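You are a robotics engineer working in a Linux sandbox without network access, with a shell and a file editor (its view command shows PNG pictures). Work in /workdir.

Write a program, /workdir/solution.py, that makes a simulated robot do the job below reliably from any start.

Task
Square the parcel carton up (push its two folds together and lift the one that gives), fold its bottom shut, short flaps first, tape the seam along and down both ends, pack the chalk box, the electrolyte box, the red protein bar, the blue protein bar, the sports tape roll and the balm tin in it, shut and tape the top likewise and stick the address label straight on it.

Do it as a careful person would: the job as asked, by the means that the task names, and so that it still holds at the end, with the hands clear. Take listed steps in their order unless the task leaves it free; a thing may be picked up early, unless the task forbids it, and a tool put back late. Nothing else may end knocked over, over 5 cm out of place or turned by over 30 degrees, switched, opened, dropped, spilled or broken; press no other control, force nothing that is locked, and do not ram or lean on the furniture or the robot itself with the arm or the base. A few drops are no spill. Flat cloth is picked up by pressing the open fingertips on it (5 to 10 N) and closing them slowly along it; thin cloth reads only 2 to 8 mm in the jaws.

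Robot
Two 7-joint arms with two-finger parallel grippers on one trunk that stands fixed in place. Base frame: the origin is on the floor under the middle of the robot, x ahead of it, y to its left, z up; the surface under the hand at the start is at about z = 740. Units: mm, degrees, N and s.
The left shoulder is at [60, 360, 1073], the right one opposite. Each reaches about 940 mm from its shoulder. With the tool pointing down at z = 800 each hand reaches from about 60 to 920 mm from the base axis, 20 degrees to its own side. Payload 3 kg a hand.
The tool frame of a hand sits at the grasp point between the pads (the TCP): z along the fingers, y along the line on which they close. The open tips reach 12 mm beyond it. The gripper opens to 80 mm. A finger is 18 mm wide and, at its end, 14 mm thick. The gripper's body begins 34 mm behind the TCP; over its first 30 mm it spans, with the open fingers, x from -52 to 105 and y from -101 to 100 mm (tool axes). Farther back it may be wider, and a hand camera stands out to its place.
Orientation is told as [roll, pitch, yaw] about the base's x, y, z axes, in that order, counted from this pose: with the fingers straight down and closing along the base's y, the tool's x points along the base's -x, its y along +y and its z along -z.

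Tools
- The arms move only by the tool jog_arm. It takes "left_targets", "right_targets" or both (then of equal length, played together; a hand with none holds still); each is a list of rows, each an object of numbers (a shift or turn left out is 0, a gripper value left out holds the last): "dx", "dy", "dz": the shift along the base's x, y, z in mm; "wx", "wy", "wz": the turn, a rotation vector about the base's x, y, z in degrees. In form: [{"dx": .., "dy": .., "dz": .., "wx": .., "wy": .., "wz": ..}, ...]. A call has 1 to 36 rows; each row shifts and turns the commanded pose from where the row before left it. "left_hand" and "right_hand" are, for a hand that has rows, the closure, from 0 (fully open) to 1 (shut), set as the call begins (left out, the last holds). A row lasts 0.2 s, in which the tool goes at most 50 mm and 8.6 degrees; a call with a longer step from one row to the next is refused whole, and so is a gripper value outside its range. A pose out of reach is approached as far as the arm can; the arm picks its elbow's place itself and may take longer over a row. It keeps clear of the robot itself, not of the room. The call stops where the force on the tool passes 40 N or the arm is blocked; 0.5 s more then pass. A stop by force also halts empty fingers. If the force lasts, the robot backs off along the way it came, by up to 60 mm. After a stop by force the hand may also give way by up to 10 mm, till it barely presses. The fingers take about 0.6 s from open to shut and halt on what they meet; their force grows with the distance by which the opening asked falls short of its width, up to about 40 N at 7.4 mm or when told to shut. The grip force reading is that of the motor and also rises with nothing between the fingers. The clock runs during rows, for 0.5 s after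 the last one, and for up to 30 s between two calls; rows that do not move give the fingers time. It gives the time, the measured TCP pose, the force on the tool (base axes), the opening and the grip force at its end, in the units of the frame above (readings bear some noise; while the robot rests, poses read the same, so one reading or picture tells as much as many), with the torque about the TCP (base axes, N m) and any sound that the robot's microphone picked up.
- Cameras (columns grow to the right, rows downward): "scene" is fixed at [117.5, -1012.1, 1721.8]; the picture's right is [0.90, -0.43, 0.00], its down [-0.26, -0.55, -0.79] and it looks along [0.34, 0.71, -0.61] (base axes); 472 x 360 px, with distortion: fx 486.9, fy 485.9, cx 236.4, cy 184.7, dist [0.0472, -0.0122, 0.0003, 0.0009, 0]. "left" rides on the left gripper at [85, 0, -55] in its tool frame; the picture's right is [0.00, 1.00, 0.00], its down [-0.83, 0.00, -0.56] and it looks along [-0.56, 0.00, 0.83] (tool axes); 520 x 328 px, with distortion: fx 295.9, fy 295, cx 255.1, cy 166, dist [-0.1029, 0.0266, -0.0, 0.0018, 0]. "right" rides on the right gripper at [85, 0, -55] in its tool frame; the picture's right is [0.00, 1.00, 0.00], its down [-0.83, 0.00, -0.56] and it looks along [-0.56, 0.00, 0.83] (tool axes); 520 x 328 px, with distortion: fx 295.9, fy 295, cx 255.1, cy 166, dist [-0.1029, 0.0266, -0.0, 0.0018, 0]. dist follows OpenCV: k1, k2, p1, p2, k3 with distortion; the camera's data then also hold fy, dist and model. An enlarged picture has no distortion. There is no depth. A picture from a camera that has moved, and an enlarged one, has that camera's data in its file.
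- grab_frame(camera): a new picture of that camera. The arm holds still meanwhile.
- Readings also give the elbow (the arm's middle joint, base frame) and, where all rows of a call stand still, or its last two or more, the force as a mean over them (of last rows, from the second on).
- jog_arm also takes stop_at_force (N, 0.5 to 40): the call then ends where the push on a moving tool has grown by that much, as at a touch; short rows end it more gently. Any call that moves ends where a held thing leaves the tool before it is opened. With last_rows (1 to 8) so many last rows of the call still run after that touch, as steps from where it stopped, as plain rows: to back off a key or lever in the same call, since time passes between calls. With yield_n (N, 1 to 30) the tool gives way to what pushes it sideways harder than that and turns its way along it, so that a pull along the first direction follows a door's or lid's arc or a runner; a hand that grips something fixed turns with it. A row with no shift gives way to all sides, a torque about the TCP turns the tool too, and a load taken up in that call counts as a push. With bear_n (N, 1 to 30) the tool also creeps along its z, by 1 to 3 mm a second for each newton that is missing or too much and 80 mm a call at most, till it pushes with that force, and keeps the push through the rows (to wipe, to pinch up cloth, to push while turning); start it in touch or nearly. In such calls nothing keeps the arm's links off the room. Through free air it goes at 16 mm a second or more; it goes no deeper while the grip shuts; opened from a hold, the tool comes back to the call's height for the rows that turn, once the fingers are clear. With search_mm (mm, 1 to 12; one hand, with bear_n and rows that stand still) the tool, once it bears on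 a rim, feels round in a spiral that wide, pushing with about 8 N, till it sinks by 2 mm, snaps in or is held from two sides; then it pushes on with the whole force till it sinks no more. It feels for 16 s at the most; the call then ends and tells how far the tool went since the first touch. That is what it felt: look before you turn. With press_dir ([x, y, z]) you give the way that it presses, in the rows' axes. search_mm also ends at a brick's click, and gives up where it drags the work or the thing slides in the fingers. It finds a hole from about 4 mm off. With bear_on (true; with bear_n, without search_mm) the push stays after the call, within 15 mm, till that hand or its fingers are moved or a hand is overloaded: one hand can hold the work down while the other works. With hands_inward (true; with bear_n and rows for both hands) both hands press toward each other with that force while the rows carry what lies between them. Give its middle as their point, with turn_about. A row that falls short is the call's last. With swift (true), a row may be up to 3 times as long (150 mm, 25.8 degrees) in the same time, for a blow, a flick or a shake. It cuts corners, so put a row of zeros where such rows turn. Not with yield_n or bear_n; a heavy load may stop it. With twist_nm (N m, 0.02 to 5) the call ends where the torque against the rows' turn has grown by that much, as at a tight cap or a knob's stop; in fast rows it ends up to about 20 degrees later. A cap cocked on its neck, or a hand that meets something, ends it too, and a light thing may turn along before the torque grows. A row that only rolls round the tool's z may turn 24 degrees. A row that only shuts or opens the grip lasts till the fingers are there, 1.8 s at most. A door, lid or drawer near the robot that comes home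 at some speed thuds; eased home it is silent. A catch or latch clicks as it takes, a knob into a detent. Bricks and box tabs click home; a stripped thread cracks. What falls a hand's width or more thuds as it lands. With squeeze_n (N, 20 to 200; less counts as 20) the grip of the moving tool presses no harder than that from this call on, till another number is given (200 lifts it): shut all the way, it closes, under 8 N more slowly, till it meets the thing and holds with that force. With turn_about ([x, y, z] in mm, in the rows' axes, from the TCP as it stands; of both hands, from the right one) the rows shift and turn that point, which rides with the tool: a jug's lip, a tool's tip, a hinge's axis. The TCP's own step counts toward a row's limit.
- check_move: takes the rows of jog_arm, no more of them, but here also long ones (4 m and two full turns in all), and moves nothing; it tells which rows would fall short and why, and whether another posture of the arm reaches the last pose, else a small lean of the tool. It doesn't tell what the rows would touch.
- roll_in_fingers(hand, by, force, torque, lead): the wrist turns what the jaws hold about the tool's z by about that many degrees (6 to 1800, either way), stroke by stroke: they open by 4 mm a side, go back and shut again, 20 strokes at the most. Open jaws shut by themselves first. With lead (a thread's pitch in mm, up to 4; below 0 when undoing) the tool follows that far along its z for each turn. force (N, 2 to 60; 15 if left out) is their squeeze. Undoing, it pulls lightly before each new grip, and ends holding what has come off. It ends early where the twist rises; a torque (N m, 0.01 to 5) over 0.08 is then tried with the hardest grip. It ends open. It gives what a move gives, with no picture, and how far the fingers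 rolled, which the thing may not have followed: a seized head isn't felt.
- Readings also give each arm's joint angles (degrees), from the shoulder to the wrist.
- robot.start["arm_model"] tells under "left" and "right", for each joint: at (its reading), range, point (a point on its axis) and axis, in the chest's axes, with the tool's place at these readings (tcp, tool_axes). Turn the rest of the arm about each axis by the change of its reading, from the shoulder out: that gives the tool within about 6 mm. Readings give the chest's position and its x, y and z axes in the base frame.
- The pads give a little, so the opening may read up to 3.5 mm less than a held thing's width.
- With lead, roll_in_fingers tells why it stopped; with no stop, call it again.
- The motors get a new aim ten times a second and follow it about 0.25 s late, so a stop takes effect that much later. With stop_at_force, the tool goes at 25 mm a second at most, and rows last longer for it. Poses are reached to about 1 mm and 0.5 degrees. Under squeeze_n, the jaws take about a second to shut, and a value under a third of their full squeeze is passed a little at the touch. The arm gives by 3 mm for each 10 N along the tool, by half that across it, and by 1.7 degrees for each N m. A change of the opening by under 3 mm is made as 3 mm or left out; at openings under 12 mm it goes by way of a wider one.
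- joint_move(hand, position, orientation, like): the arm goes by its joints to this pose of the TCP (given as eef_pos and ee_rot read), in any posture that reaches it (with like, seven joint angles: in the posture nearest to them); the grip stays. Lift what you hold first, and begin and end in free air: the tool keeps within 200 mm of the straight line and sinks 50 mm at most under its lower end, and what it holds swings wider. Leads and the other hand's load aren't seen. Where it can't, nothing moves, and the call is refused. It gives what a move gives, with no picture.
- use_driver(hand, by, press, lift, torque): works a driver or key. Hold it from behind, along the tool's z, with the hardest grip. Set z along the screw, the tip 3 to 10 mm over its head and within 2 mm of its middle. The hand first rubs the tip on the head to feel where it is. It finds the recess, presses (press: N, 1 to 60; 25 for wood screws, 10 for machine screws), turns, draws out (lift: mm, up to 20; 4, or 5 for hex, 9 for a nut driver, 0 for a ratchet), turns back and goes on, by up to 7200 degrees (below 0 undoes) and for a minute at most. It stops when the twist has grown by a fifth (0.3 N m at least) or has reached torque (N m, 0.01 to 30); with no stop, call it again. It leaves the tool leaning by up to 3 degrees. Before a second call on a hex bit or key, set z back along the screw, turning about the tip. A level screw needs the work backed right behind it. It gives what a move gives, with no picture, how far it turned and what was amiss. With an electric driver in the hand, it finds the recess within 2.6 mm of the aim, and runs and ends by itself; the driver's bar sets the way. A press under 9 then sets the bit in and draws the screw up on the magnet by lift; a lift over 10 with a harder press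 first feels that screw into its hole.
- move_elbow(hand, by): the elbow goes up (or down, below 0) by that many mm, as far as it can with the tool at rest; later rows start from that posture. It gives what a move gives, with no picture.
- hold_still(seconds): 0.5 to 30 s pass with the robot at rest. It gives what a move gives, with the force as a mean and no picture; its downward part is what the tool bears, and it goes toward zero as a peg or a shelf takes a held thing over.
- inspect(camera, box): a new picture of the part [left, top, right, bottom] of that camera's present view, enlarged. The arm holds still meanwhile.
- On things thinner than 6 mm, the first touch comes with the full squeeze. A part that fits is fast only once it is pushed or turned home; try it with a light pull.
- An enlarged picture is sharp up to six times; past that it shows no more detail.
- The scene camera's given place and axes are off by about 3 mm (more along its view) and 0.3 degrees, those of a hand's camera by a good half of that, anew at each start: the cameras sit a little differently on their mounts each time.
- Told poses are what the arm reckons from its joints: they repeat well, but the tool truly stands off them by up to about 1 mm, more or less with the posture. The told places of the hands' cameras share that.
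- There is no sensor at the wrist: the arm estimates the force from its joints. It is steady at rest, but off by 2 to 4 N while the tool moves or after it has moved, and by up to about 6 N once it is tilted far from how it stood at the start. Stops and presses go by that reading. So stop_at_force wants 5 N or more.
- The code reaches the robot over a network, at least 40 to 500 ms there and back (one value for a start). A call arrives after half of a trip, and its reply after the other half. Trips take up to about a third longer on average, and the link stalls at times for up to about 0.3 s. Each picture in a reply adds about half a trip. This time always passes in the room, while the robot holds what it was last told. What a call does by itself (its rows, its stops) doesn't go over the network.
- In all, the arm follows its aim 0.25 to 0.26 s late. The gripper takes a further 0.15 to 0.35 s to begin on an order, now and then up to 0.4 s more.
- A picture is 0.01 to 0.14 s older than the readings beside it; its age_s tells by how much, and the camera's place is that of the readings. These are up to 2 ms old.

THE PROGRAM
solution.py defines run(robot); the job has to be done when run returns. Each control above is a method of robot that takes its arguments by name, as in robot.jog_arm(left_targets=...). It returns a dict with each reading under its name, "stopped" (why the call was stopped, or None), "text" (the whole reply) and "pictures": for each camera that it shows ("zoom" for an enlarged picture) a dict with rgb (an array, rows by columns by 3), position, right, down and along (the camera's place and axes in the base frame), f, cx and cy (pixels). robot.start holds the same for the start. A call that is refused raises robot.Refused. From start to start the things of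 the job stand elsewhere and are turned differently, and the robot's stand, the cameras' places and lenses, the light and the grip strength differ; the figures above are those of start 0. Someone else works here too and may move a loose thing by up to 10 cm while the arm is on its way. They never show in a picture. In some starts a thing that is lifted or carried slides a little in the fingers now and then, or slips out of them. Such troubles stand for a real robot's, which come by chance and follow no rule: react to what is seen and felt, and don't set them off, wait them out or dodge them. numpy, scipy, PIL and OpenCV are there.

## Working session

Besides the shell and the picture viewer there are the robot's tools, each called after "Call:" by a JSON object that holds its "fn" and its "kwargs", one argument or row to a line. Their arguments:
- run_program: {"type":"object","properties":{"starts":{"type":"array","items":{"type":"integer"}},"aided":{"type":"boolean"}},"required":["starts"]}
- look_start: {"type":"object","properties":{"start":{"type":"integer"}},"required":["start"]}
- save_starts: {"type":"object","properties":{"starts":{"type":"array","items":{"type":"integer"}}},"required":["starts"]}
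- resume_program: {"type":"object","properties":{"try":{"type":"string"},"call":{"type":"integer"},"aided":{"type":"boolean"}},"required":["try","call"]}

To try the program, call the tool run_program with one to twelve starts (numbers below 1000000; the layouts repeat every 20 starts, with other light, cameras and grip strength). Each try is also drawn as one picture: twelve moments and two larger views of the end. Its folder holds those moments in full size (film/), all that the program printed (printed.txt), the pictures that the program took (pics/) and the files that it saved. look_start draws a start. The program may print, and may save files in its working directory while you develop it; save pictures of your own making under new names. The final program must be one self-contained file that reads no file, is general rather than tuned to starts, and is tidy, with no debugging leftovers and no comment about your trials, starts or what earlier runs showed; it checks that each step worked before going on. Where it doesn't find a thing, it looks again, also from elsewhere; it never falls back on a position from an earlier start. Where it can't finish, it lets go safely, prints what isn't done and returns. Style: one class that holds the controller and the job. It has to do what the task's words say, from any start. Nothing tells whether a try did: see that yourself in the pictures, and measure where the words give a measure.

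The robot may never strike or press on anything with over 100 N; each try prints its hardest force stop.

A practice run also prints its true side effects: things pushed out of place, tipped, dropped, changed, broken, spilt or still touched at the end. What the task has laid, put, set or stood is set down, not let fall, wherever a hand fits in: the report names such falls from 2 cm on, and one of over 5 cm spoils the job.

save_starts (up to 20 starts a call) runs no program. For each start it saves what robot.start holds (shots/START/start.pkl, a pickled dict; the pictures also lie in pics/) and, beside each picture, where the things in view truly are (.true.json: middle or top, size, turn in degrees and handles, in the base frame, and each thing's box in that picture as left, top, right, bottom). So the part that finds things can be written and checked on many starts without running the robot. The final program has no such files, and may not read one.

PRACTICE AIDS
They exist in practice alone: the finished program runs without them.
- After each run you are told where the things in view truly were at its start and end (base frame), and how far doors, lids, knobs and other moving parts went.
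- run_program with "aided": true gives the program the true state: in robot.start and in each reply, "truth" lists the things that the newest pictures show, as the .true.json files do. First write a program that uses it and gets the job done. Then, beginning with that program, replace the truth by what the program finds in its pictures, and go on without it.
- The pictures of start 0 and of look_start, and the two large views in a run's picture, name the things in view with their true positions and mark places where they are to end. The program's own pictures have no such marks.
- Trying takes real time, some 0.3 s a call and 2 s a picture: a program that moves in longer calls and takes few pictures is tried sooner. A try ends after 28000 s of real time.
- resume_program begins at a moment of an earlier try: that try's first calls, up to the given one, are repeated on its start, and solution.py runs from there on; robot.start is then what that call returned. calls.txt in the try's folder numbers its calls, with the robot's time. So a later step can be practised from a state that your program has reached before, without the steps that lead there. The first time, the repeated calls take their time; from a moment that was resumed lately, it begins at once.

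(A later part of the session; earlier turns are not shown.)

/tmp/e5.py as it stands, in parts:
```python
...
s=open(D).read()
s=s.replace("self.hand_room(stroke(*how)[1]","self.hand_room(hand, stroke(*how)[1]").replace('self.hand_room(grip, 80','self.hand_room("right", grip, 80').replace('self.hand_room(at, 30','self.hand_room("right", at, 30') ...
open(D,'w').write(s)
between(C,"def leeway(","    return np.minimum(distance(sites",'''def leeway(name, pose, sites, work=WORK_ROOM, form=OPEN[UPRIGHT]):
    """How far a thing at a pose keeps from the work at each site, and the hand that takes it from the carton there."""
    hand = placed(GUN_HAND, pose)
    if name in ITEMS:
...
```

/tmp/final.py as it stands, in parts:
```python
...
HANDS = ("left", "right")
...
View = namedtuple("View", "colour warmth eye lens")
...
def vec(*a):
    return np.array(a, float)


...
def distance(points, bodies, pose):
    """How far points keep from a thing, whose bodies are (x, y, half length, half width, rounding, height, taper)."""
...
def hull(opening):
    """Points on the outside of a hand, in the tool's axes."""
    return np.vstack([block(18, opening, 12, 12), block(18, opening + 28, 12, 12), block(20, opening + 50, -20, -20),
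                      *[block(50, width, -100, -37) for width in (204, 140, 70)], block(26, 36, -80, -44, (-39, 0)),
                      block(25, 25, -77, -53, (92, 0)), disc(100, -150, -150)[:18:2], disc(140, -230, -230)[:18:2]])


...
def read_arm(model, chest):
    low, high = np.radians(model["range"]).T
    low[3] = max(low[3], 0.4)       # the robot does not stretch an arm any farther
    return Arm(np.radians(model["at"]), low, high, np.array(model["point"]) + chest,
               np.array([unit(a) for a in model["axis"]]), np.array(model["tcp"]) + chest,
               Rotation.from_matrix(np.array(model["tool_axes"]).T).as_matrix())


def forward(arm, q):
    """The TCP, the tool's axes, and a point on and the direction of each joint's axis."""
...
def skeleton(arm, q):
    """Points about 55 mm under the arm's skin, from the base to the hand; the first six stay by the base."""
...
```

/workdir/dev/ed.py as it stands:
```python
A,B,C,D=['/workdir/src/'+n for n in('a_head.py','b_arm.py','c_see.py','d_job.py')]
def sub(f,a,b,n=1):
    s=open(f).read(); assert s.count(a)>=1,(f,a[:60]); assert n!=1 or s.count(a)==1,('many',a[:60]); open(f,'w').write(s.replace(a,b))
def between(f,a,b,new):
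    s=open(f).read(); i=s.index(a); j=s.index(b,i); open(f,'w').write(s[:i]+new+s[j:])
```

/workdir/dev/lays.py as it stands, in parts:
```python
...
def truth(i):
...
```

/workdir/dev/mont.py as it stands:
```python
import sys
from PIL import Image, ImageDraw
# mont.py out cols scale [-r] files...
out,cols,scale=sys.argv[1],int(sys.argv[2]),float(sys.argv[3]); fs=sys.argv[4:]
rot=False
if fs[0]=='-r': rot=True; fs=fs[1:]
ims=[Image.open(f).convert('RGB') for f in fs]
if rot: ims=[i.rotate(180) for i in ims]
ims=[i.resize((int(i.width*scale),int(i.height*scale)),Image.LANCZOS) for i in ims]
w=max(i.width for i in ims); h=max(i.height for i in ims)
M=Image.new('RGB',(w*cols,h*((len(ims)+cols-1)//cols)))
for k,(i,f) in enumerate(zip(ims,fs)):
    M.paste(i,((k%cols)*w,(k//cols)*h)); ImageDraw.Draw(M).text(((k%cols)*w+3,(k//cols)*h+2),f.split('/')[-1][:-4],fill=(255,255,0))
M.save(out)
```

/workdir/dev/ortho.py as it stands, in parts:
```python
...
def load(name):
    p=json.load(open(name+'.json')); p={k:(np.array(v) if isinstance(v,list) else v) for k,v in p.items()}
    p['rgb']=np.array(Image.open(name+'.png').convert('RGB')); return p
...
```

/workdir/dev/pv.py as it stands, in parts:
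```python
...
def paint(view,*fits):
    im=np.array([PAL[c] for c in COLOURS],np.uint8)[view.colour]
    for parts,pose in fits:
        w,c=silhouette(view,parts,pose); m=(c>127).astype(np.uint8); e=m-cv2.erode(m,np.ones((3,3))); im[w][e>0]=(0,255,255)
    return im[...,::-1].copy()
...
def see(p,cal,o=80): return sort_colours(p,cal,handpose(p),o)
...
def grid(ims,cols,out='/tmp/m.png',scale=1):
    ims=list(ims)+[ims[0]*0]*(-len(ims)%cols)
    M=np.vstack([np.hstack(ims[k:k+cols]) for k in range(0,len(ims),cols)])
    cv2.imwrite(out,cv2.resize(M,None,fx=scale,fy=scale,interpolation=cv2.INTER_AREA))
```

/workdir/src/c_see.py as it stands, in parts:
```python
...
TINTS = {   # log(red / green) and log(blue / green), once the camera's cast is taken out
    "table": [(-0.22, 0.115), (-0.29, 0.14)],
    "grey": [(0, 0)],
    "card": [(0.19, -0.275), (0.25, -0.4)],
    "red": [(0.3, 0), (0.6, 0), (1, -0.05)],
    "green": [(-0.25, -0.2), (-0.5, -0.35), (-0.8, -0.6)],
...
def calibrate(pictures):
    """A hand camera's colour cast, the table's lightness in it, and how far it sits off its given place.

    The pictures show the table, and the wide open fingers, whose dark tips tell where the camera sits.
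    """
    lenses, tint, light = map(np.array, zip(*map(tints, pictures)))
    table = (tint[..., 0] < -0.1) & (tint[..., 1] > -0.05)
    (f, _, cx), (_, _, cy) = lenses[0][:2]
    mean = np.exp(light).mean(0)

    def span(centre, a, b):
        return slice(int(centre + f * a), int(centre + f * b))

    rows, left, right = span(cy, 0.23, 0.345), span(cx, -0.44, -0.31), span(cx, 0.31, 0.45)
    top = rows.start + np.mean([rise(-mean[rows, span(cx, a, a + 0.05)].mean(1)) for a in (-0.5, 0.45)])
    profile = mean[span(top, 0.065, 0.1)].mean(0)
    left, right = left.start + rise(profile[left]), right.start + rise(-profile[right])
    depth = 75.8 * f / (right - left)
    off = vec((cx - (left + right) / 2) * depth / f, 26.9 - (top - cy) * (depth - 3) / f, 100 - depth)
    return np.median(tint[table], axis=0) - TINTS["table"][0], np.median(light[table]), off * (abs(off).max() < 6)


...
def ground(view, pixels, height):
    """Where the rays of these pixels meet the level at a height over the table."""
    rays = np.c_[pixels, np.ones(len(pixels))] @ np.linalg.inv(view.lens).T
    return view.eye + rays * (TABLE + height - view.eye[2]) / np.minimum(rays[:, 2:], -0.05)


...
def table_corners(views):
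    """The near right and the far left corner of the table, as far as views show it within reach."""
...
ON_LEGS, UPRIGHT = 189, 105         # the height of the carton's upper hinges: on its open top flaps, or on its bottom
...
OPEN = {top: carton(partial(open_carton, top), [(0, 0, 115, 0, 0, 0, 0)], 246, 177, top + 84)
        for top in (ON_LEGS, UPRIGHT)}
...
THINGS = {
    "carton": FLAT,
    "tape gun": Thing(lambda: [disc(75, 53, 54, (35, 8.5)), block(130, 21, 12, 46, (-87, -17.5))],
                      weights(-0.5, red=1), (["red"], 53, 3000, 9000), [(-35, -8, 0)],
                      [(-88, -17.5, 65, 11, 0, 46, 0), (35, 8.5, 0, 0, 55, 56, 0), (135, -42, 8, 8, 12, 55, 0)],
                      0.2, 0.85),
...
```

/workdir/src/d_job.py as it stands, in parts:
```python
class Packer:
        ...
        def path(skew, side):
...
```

View /tmp/m.png

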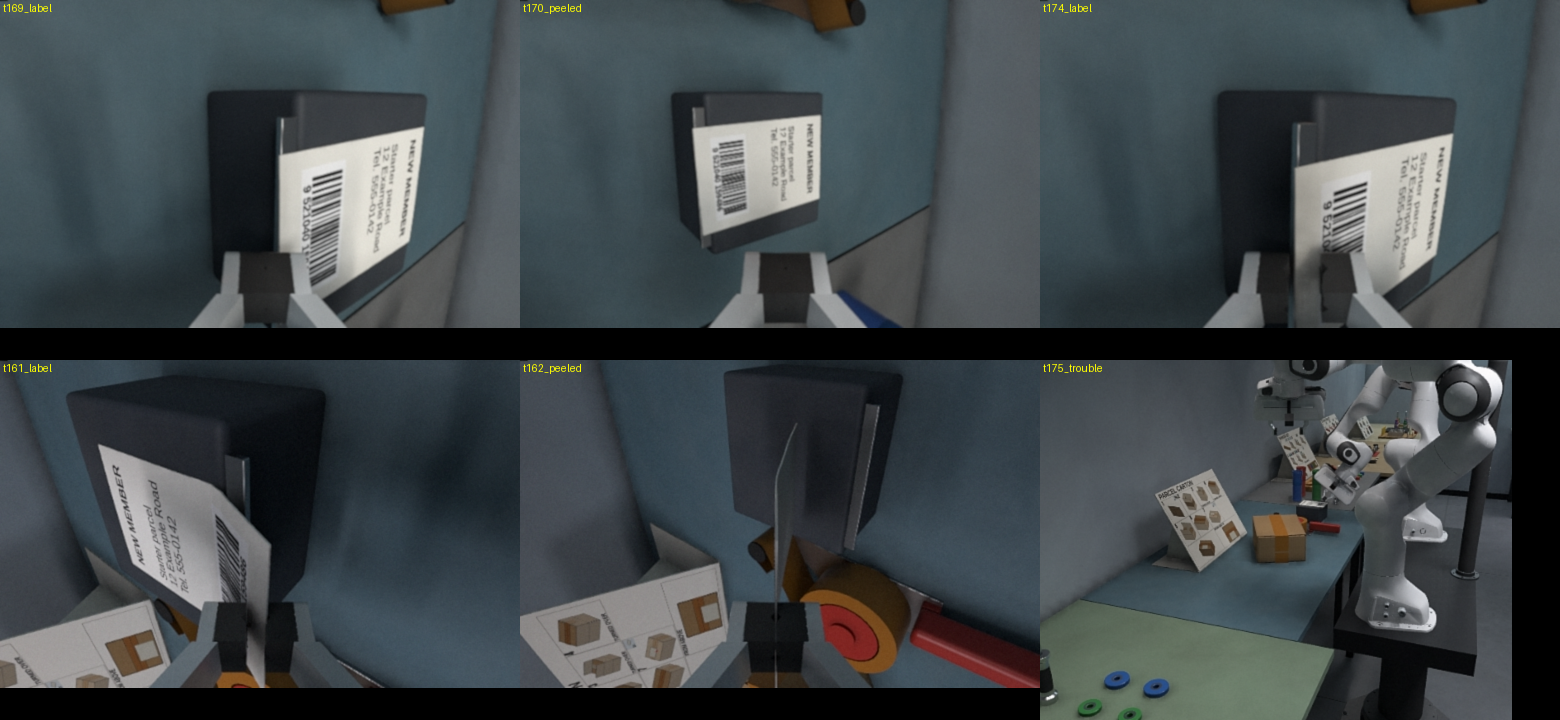

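View /workdir/runs/090_start134/film.png

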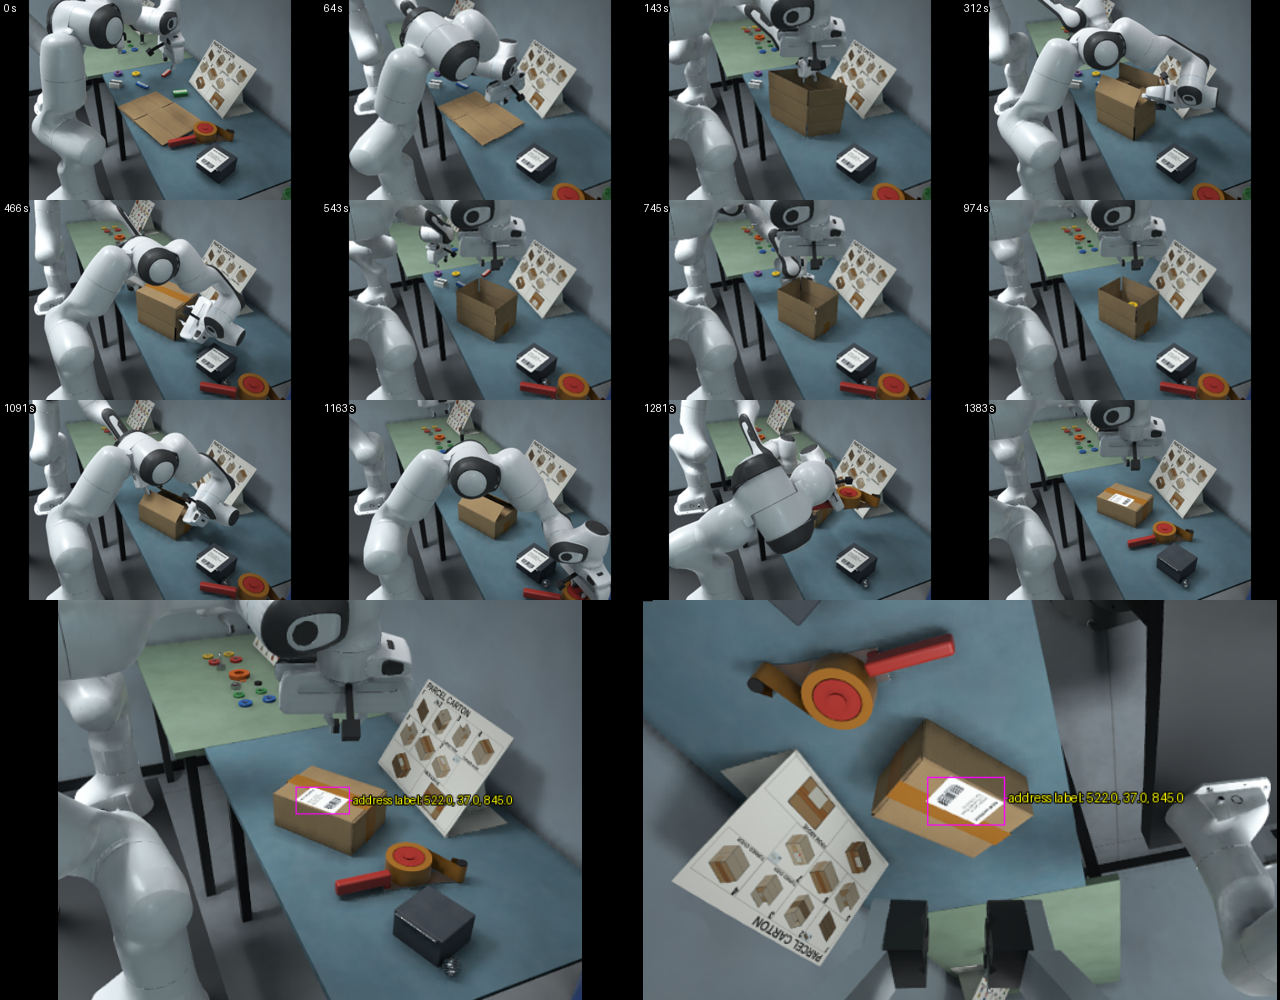

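```bash
cd /workdir && cat dev/lays.py | head -30; python3 - <<'EOF'
import sys,pickle,numpy as np,glob,json
sys.path.insert(0,'dev'); import lays
BARE=pickle.load(open('dev/bare.pkl','rb'))
own=('parcel','chalk','electro','protein','sports','balm','address','label','gun','leaflet')
for i in range(20):
    T=dict(lays.truth(i)); c=np.percentile(BARE[i][:,:2],[1,99],axis=0)
    for d in glob.glob('runs/0[89]*_start*'):
        if int(d.split('start')[1])%20==i:
            for f in sorted(glob.glob(d+'/s[0-9]*.pkl'))[::3]:
                for n,t in pickle.load(open(f,'rb'))['truth'].items(): T.setdefault(n,t)
            break
    F=[t for n,t in T.items() if not any(o in n for o in own)]
    R=sorted([t for t in F if t['centre'][1]<0],key=lambda t:-t['centre'][1])[:3]; L=sorted([t for t in F if t['centre'][1]>0],key=lambda t:t['centre'][1])[:2]
    f=lambda t:'%s(%d,%d h%d)'%(t['name'].split()[-1],t['centre'][0],t['centre'][1],2*(t['centre'][2]-740))
    print(i,c.ravel().astype(int).tolist(),'lab y',int(T['address label']['centre'][1]),*map(f,R),'|',*map(f,L), 'maxitem y',max(int(t['centre'][1]) for n,t in T.items() if any(o in n for o in own[1:6])))
EOF
```

```text
import json,glob,numpy as np,cv2
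def rundir(i): return f'/workdir/runs/{"060" if i<10 else "077"}_start{20+i}'
def truth(i):
    T={}
    for f in glob.glob(f'/workdir/shots/{i}/pics/*.true.json'):
        j=json.load(open(f)); j=j if isinstance(j,list) else j.get('things',j)
        for t in j: T[t['name']]=t
    T.update(json.load(open(rundir(i)+'/truth.json')))
    for n in list(T):
        if 'tape gun' in n: T['gun']=T[n]
    if 'label feeder' not in T:
        t=T['address label']; a=np.radians(t['yaw']+90); T['label feeder']=dict(t,centre=[t['centre'][0]+26*np.cos(a),t['centre'][1]+26*np.sin(a),777])
    return T
ITEMS=('chalk box','electrolyte box','red protein bar','blue protein bar','sports tape roll','balm tin')
def px(p): p=np.array(p,float); return np.stack([(700-p[...,1])*0.28,(1000-p[...,0])*0.28],-1).round().astype(np.int32)
def rect(c,yaw,l,w):
    a=np.radians(yaw); u=np.array([np.cos(a),np.sin(a)]); v=np.array([-u[1],u[0]]); c=np.array(c[:2])
    return np.array([c+u*l/2*i+v*w/2*j for i,j in ((1,1),(1,-1),(-1,-1),(-1,1))])
def draw(i,extra=None):
    T=truth(i); im=np.full((224,400,3),255,np.uint8)
    for x in range(200,1001,100): cv2.line(im,tuple(px([x,700])),tuple(px([x,-750])),(225,225,225) if x!=500 else (170,170,170))
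    for y in range(-700,701,100): cv2.line(im,tuple(px([200,y])),tuple(px([1000,y])),(225,225,225) if y else (170,170,170))
    c=T['parcel carton']; y=np.radians(c['yaw']); e=np.array([np.cos(y),np.sin(y)]); f=np.array(c['centre'][:2])+85*e
    cv2.polylines(im,[px(rect(f,c['yaw'],410,271))],True,(30,110,170))
    for n,col in zip(ITEMS,((90,90,90),(0,160,0),(0,0,255),(255,0,0),(200,0,160),(0,190,220))):
        if n in T: t=T[n]; cv2.fillPoly(im,[px(rect(t['centre'],t['yaw'],*t['size'][:2]))],col)
        else: print(i,'no',n)
    g=T['gun']; a=np.radians(g['yaw']); u=np.array([np.cos(a),np.sin(a)]); v=np.array([-u[1],u[0]]); gc=np.array(g['centre'][:2])
    cv2.circle(im,tuple(px(gc+35*u+8.5*v)),int(55*.28),(0,120,255),-1); cv2.line(im,tuple(px(gc-153*u-17.5*v)),tuple(px(gc-23*u-17.5*v)),(0,0,200),6); cv2.circle(im,tuple(px(gc+141*u-50*v)),4,(0,0,0),-1)
    t=T['label feeder']; cv2.fillPoly(im,[px(rect(t['centre'],t['yaw'],120,118))],(40,40,40))
0 [390, -590, 940, 580] lab y -468 | maxitem y 469
1 [332, -680, 920, 480] lab y -542 | maxitem y 398
2 [440, -640, 940, 530] lab y -465 | maxitem y 394
3 [340, -680, 920, 480] lab y -514 ball(548,-778 h34) cup(753,-783 h154) cup(663,-828 h154) | disc(568,783 h12) maxitem y 391
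4 [280, -640, 940, 530] lab y -465 cup(703,-733 h154) cup(613,-778 h154) ball(498,-803 h34) | disc(618,838 h12) maxitem y 475
5 [440, -630, 920, 530] lab y -514 | maxitem y 424
6 [270, -630, 920, 530] lab y -465 | maxitem y 417
7 [270, -590, 930, 570] lab y -406 cup(653,-683 h154) cup(563,-728 h154) | maxitem y 511
8 [440, -640, 940, 530] lab y -465 | maxitem y 475
9 [270, -590, 920, 570] lab y -415 cup(653,-683 h154) cup(563,-728 h154) cup(663,-778 h154) | maxitem y 461
10 [390, -680, 930, 480] lab y -515 | maxitem y 413
11 [340, -690, 930, 430] lab y -622 | maxitem y 349
12 [440, -630, 930, 530] lab y -461 ball(648,-728 h34) cup(763,-778 h154) | maxitem y 428
13 [290, -630, 930, 530] lab y -471 | maxitem y 454
14 [270, -540, 940, 630] lab y -397 cup(753,-633 h154) cup(663,-678 h154) ball(548,-703 h34) | maxitem y 574
15 [390, -680, 940, 480] lab y -510 | maxitem y 428
16 [290, -640, 930, 530] lab y -465 ball(498,-728 h34) cup(703,-733 h154) cup(613,-778 h154) | disc(618,838 h12) maxitem y 467
17 [390, -590, 940, 580] lab y -462 cup(803,-683 h154) cup(713,-728 h154) | maxitem y 521
18 [390, -680, 930, 480] lab y -513 | maxitem y 421
19 [290, -640, 930, 530] lab y -490 | maxitem y 442
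```

```bash
cd /workdir && python3 - <<'EOF'
import pickle,numpy as np,glob
BARE=pickle.load(open('dev/bare.pkl','rb'))
for d in sorted(glob.glob('runs/08[67]_start*')+glob.glob('runs/090_start*')):
    i=int(d.split('start')[1])%20; e=pickle.load(open(d+'/state1.pkl','rb'))['extra']
    if 'corners' in e: print(d[5:],(e['corners']-np.percentile(BARE[i][:,:2],[1,99],axis=0)).ravel().astype(int).tolist(),end='; ')
EOF
ls runs/090_start134/pics | head -12; cat dev/pv.py | head -40
```

```text
086_start100 [0, 0, 0, 0]; 086_start101 [7, 0, 20, 0]; 086_start103 [0, -10, 20, 0]; 086_start106 [-20, -10, 20, 0]; 086_start109 [-20, 0, 10, 10]; 086_start112 [0, -10, 10, 0]; 086_start113 [-40, -10, 0, 0]; 086_start117 [0, 0, 0, 0]; 087_start101 [7, -10, 20, 0]; 087_start104 [10, 0, 0, 0]; 087_start106 [-20, -10, 20, 0]; 087_start107 [-20, 0, 0, 10]; 087_start108 [0, 0, 0, 0]; 087_start111 [0, 0, 10, 0]; 087_start113 [-40, -10, 0, 0]; 087_start116 [-30, 0, 10, 0]; 090_start122 [0, 0, 0, 0]; 090_start125 [0, -10, 20, 0]; 090_start127 [-20, 0, 0, 10]; 090_start128 [0, 0, 0, 0]; 090_start129 [-20, 0, 10, 10]; 090_start130 [0, 0, 10, 0]; 090_start131 [0, 0, 10, 0]; 090_start134 [-20, -150, 0, -10]; 090_start135 [0, 0, 0, 0]; 090_start138 [0, 0, 10, 0]; 090_start139 [-10, 0, 10, 0]; 000_left.json
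000_left.png
000_right.json
000_right.png
000_scene.json
000_scene.png
002_left.json
002_left.png
003_right.json
003_right.png
006_left.json
006_left.png
import sys,time,glob; sys.path.insert(0,'/workdir/dev')
for f in sorted(glob.glob('/workdir/src/[a-c]_*.py')): exec(open(f).read())
import lays
from lays import truth, rundir
from ortho import load
PAL=dict(table=(60,90,110),grey=(128,128,128),card=(190,140,90),red=(255,0,0),green=(0,200,0),blue=(0,0,255),purple=(170,0,220),yellow=(255,255,0),orange=(255,130,0),white=(255,255,255),black=(0,0,0),hidden=(255,170,200))
def paint(view,*fits):
    im=np.array([PAL[c] for c in COLOURS],np.uint8)[view.colour]
    for parts,pose in fits:
        w,c=silhouette(view,parts,pose); m=(c>127).astype(np.uint8); e=m-cv2.erode(m,np.ones((3,3))); im[w][e>0]=(0,255,255)
    return im[...,::-1].copy()
def handpose(p):
    R=np.column_stack([p['right'],p['down'],p['along']])@np.array([[0,1,0],[-0.8290,0,-0.5592],[-0.5592,0,0.8290]]); return p['position']-R@CAMERA,R
def see(p,cal,o=80): return sort_colours(p,cal,handpose(p),o)
def survey(i):
    P={n:load(rundir(i)+'/'+n) for n in ('items','tools','flat')+(('back',) if i>=10 else ())}
    cl,cr=calibrate([P['items']]),calibrate([p for n,p in P.items() if n!='items'])
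    return {n:see(p,cl if n=='items' else cr) for n,p in P.items()}
def grid(ims,cols,out='/tmp/m.png',scale=1):
    ims=list(ims)+[ims[0]*0]*(-len(ims)%cols)
    M=np.vstack([np.hstack(ims[k:k+cols]) for k in range(0,len(ims),cols)])
    cv2.imwrite(out,cv2.resize(M,None,fx=scale,fy=scale,interpolation=cv2.INTER_AREA))
```

```bash
cd /workdir && cat >> dev/pv.py <<'EOF'
def run_survey(d):
    P={h:[load(f[:-4]) for f in sorted(glob.glob(f'{d}/pics/*_{h}.png'))[1:4]] for h in HANDS}
    cal={h:calibrate(P[h]) for h in HANDS}
    return [(p,see(p,cal[h])) for h in HANDS for p in P[h]],cal
EOF
mkdir -p keep; for d in runs/090_*; do k=keep/$(basename $d)/pics; mkdir -p $k; for h in left right; do for f in $(ls $d/pics/*_$h.png | head -4); do cp $f ${f%.png}.json $k/; done; done; done
python3 - <<'EOF'
exec(open('dev/pv.py').read())
V,cal=run_survey('runs/090_start134'); print(cal, table_corners([v for p,v in V]))
grid([p['rgb'][...,::-1] for p,v in V[3:]]+[paint(v) for p,v in V[3:]],3,scale=.9)
EOF
```

```text
{'left': (array([-0.05549458, -0.01467871]), np.float32(4.637928), array([-0.66521444,  0.85099073,  0.49360731])), 'right': (array([-0.00691202,  0.02114368]), np.float32(4.472144), array([-0.54511217,  1.06478056,  1.36479083]))} [[ 250. -690.]
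 [ 940.  620.]]
```

View /tmp/m.png

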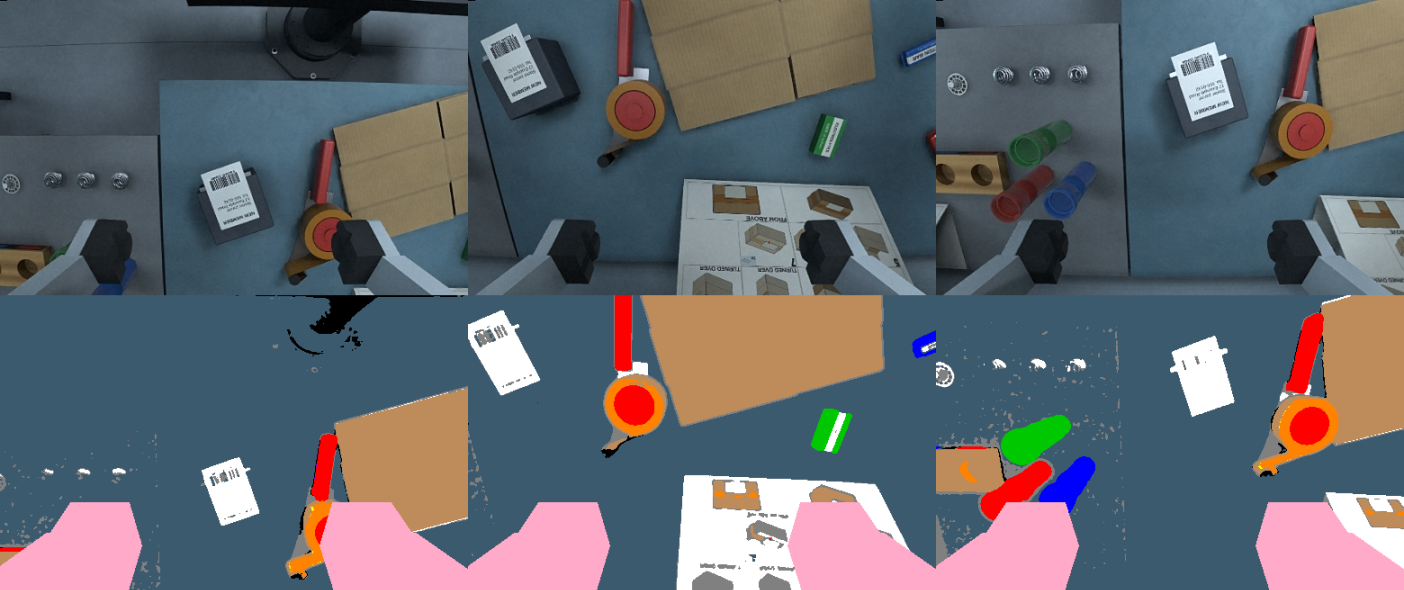

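```bash
cd /workdir && python3 - <<'EOF'
exec(open('dev/pv.py').read())
for d in sorted(glob.glob('keep/090*')):
    for h in HANDS:
        P=[load(f[:-4]) for f in sorted(glob.glob(f'{d}/pics/*_{h}.png'))[1:4]]
        lenses,tint,light=map(np.array,zip(*map(tints,P)))
        blu=(tint[...,0]<-0.1)&(tint[...,1]>-0.05)
        geo=[]
        for p,K in zip(P,lenses):
            v=View(None,None,p['position'],K@np.array([p['right'],p['down'],p['along']]))
            g=ground(v,np.mgrid[:520,:328].T.reshape(-1,2),0).reshape(328,520,3); geo.append((abs(g[...,0]-660)<200)&(abs(g[...,1])<420))
        m=blu&np.array(geo)
        t=tint[blu]; a=np.percentile(t[:,0],20); n=blu&(abs(tint[...,0]-a)<0.09)
        print(d[-3:],h[0],np.median(tint[blu],0).round(3),np.median(tint[m],0).round(3),np.median(tint[n],0).round(3),'%.2f %.2f %.2f'%(np.median(light[blu]),np.median(light[m]),np.median(light[n])))
EOF
```

```text
122 l [-0.199  0.025] [-0.194  0.023] [-0.199  0.025] 4.44 4.43 4.44
122 r [-0.2    0.013] [-0.195  0.012] [-0.2    0.013] 4.49 4.56 4.49
125 l [-0.199  0.031] [-0.196  0.031] [-0.199  0.031] 4.60 4.60 4.60
125 r [-0.206  0.029] [-0.207  0.032] [-0.207  0.03 ] 4.48 4.54 4.48
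127 l [-0.199  0.071] [-0.198  0.067] [-0.2    0.071] 4.41 4.39 4.42
127 r [-0.205  0.064] [-0.211  0.065] [-0.206  0.064] 4.45 4.50 4.46
128 l [-0.221  0.072] [-0.22   0.072] [-0.221  0.072] 4.35 4.38 4.36
128 r [-0.198  0.079] [-0.201  0.08 ] [-0.199  0.08 ] 4.41 4.47 4.42
129 l [-0.183  0.095] [-0.184  0.094] [-0.183  0.095] 4.47 4.46 4.47
129 r [-0.203  0.118] [-0.207  0.119] [-0.204  0.118] 4.41 4.45 4.42
130 l [-0.138  0.018] [-0.137  0.018] [-0.138  0.017] 4.55 4.57 4.55
130 r [-0.157  0.047] [-0.153  0.045] [-0.157  0.047] 4.50 4.59 4.50
131 l [-0.246  0.089] [-0.25  0.09] [-0.251  0.09 ] 4.46 4.49 4.47
131 r [-0.296  0.095] [-0.324  0.106] [-0.324  0.105] 4.44 4.57 4.46
134 l [-0.275  0.1  ] [-0.281  0.103] [-0.285  0.104] 4.64 4.62 4.65
134 r [-0.227  0.136] [-0.321  0.153] [-0.325  0.155] 4.47 4.49 4.49
135 l [-0.191  0.072] [-0.189  0.07 ] [-0.191  0.072] 4.67 4.70 4.67
135 r [-0.179  0.076] [-0.176  0.076] [-0.179  0.076] 4.49 4.62 4.49
138 l [-0.172 -0.008] [-0.168 -0.009] [-0.171 -0.008] 4.60 4.63 4.60
138 r [-0.198  0.033] [-0.198  0.031] [-0.199  0.033] 4.59 4.64 4.59
139 l [-0.202  0.056] [-0.198  0.053] [-0.203  0.056] 4.46 4.46 4.47
139 r [-0.173  0.052] [-0.181  0.054] [-0.173  0.052] 4.56 4.55 4.56
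```

```bash
cd /workdir && python3 - <<'EOF'
exec(open('/workdir/dev/ed.py').read())
sub(C,'''    table = (tint[..., 0] < -0.1) & (tint[..., 1] > -0.05)
''','''    warmth = tint[..., 0] - tint[..., 1]
    table = abs(warmth - np.percentile(warmth, 20)) < 0.1
''')
sub(C,"    The pictures show the table, and the wide open fingers, whose dark tips tell where the camera sits.","    The pictures show the table, which is their coldest colour, and the wide open fingers with their dark tips.")
exec(open('dev/pv.py').read())
BARE=__import__('pickle').load(open('dev/bare.pkl','rb'))
for d in sorted(glob.glob('keep/090*')):
    V,cal=run_survey(d); print(d[-3:],*[(c[0]+TINTS['table'][0]).round(3) for c in cal.values()],'%.2f %.2f'%(cal['left'][1],cal['right'][1]),(table_corners([v for p,v in V])-np.percentile(BARE[int(d[-3:])%20][:,:2],[1,99],axis=0)).ravel())
EOF
```

```text
122 [-0.198  0.025] [-0.2    0.013] 4.44 4.49 [0. 0. 0. 0.]
125 [-0.198  0.031] [-0.206  0.03 ] 4.60 4.48 [  0. -10.  20.   0.]
127 [-0.199  0.071] [-0.205  0.064] 4.41 4.45 [-20.   0.   0.  10.]
128 [-0.221  0.072] [-0.199  0.08 ] 4.36 4.42 [0. 0. 0. 0.]
129 [-0.183  0.095] [-0.204  0.118] 4.47 4.42 [-20.   0.  10.  10.]
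130 [-0.136  0.017] [-0.154  0.047] 4.55 4.49 [ 0.  0. 10.  0.]
131 [-0.251  0.09 ] [-0.324  0.105] 4.47 4.46 [ 0.  0. 10.  0.]
134 [-0.285  0.104] [-0.324  0.155] 4.65 4.49 [70.  0.  0.  0.]
135 [-0.191  0.072] [-0.178  0.076] 4.67 4.49 [0. 0. 0. 0.]
138 [-0.171 -0.009] [-0.198  0.033] 4.59 4.59 [ 0.  0. 10.  0.]
139 [-0.202  0.056] [-0.172  0.052] 4.47 4.56 [-10.   0.  10.   0.]
```

```bash
cd /workdir && python3 - <<'EOF'
exec(open('dev/pv.py').read())
import pickle
st=pickle.load(open('shots/0/start.pkl','rb')); ch=np.array(st['chest position']); arms={h:read_arm(st['arm_model'][h],ch) for h in HANDS}
def sp(h,q):
    x,R,P,A=[v[0] for v in forward(arms[h],np.radians([q]))]; f=A[4]*np.sign(A[4]@(P[4]-P[3])); z=R[:,2]
    return x,R,dict(fa=(P[4]-f*210,60),fb=(P[4]-f*170+A[5]*65,36),fc=(P[4]-f*110+A[5]*72,36),fd=(P[4]-f*50+A[5]*80,36),w0=(P[4]-5*A[5],54),w1=(P[4]+70*A[5],54),wm=(P[4]-70*A[5],54),l7a=(x-z*245,48),l7b=(x-z*190,48),l7c=(x-z*130,48),nub=(x+R@vec(55,0,-125),32))
for h,q,th,pose in [('left',[15,56,14,81,-6,34,-37],OPEN[UPRIGHT],(499,-44,116)),('left',[27,56,-1,80,15,34,-49],OPEN[UPRIGHT],(500,-46,116)),('left',[22,56,6,80,6,33,-44],OPEN[UPRIGHT],(501,-47,116)),('left',[12,63,3,70,-4,16,-179],OPEN[UPRIGHT],(590,-18,116)),('left',[14,63,0,70,2,15,-182],OPEN[UPRIGHT],(588,-18,116)),('right',[-6,36,0,115,63,97,-17],THINGS['label'],(513,-415,0))]:
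    x,R,S=sp(h,q); print(x.round(),*['%s=%.0f'%(n,distance(p,th.bodies,pose)-r) for n,(p,r) in S.items()],'hull %.0f'%distance(x+hull(50)@R.T,th.bodies,pose).min(), 'skel %.0f'%(distance(skeleton(arms[h],np.radians([q]))[0,10:22],th.bodies,pose).min()-55))
print({n:p.round() for n,(p,r) in S.items()}); print((x+hull(50)@R.T)[24:48].round())
EOF
```

```text
[733.  15. 782.] fa=128 fb=115 fc=88 fd=105 w0=35 w1=95 wm=-6 l7a=98 l7b=98 l7c=99 nub=115 hull 45 skel 34
[736.  16. 775.] fa=125 fb=109 fc=65 fd=78 w0=25 w1=74 wm=-9 l7a=100 l7b=101 l7c=101 nub=117 hull 48 skel 28
[735.   7. 780.] fa=126 fb=111 fc=67 fd=86 w0=25 w1=79 wm=-7 l7a=95 l7b=95 l7c=96 nub=112 hull 42 skel 30
[872. 153. 810.] fa=96 fb=133 fc=128 fd=136 w0=50 w1=117 wm=3 l7a=97 l7b=119 l7c=142 nub=195 hull 89 skel 67
[876. 158. 813.] fa=96 fb=129 fc=125 fd=134 w0=51 w1=116 wm=8 l7a=101 l7b=123 l7c=147 nub=201 hull 93 skel 65
[ 533. -216.  883.] fa=293 fb=310 fc=261 fd=212 w0=113 w1=146 wm=85 l7a=47 l7b=41 l7c=34 nub=90 hull 16 skel 20
{'fa': array([ 467., -403., 1168.]), 'fb': array([ 540., -381., 1161.]), 'fc': array([ 574., -381., 1112.]), 'fd': array([ 610., -381., 1063.]), 'w0': array([ 564., -415.,  982.]), 'w1': array([ 626., -387., 1015.]), 'wm': array([ 510., -439.,  954.]), 'l7a': array([ 620., -443.,  910.]), 'l7b': array([ 601., -392.,  904.]), 'l7c': array([ 579., -337.,  897.]), 'nub': array([ 541., -341.,  937.])}
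[[ 518. -339.  807.]
 [ 652. -270.  944.]
 [ 485. -347.  843.]
 [ 619. -279.  981.]
 [ 495. -280.  800.]
 [ 630. -212.  937.]
 [ 462. -289.  836.]
 [ 596. -220.  974.]
 [ 539. -328.  828.]
 [ 631. -281.  923.]
 [ 506. -336.  865.]
 [ 598. -289.  959.]
 [ 516. -270.  821.]
 [ 609. -223.  916.]
 [ 483. -278.  858.]
 [ 575. -231.  952.]
 [ 562. -316.  852.]
 [ 608. -293.  899.]
 [ 529. -325.  888.]
 [ 575. -301.  936.]
 [ 539. -258.  845.]
 [ 586. -234.  892.]
 [ 506. -266.  881.]
 [ 552. -243.  929.]]
```

```bash
cd /workdir && grep -h -E " (pressed|slid) " runs/08[67]_*/log.txt runs/090_*/log.txt | cut -c1-100 | head -20; python3 dev/mont.py /tmp/m.png 3 1.0 runs/089_start8/s061_tape.png runs/089_start8/s063_tape.png runs/090_start135/s051_tape.png; cat dev/t_gun.py
```

```text
153 pressed #586 t1248  L [-6,4,18] o66.6 m49 R [0,-2,-3] o22.0 m37
154 slid #588 t1252  L [0,-6,15] o66.4 m43 R [0,-2,-3] o22.0 m37
15 pressed #16 t26 kw=178 L [-4,4,15] o65.5 m54 R [0,-3,2] o80.1 m58
16 slid #18 t29 kw=178 L [-1,-6,14] o66.0 m55 R [0,-3,1] o80.1 m58
20 pressed #40 t66 kw=178 L [-4,4,14] o65.9 m44 R [-2,-3,-1] o79.9 m59
21 slid #42 t68 kw=178 L [0,-5,12] o65.5 m48 R [-2,-2,0] o79.9 m59
155 pressed #600 t1344  L [-5,6,18] o66.1 m40 R [-1,0,-5] o22.0 m20
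156 slid #602 t1347  L [-1,-6,13] o66.1 m36 R [-1,0,-5] o22.0 m20
15 pressed #16 t23 [588, 36, 742] -81.0 0 kw=178 L [-5,3,16] o65.7 m50 R [0,-1,0] o79.9 m58
16 slid #18 t25 [583, 71, 742] -81.0 0 kw=178 L [3,-7,14] o65.9 m54 R [0,-1,1] o79.9 m58
15 pressed #16 t26 kw=178 L [-3,4,16] o66.5 m54 R [-1,-2,2] o80.1 m58
16 slid #18 t29 kw=178 L [-1,-6,12] o66.0 m55 R [-1,-3,1] o80.1 m58
20 pressed #36 t57 kw=178 L [-5,4,19] o66.0 m54 R [1,-1,0] o52.0 m25
21 slid #38 t58 kw=178 L [-2,-8,15] o66.0 m53 R [1,0,0] o52.0 m25
166 pressed #624 t1288  L [-4,6,16] o66.0 m42 R [1,2,-2] o21.9 m20
167 slid #626 t1291  L [0,-7,13] o66.1 m36 R [1,3,-2] o21.9 m20
25 pressed #57 t119 kw=178 L [-4,3,20] o66.0 m42 R [0,0,2] o52.0 m48
26 slid #59 t123 kw=178 L [-6,-2,19] o66.0 m48 R [0,0,2] o52.0 m48
15 pressed #16 t25 kw=178 L [-4,4,16] o66.1 m48 R [0,1,1] o79.9 m58
16 slid #18 t27 kw=178 L [2,-6,13] o65.9 m50 R [0,1,1] o79.9 m58
import glob,pickle,re,sys,time
for f in sorted(glob.glob('/workdir/src/[a-c]_*.py')): exec(compile(open(f).read(),f,'exec'))
for spec in sys.argv[1:]:
    d,ks=spec.split(':')
    for k in ks.split(','):
        S=pickle.load(open(f'/workdir/runs/{d}/s{int(k):03d}.pkl','rb')); v=View(*S['views'][0]); t0=time.time(); name=S['name']
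        out=[max(search(v,f),key=lambda m:m[0],default=(0,np.zeros(3))) for f in FORMS[name]]
        print(d,k,*['%.2f%s'%(q,p.round().astype(int).tolist() if q>.3 else '') for q,p in out],[(t['centre'],t['yaw'],t['tilt']) for n,t in S['truth'].items() if n.endswith(name)],'%.1fs'%(time.time()-t0))
```

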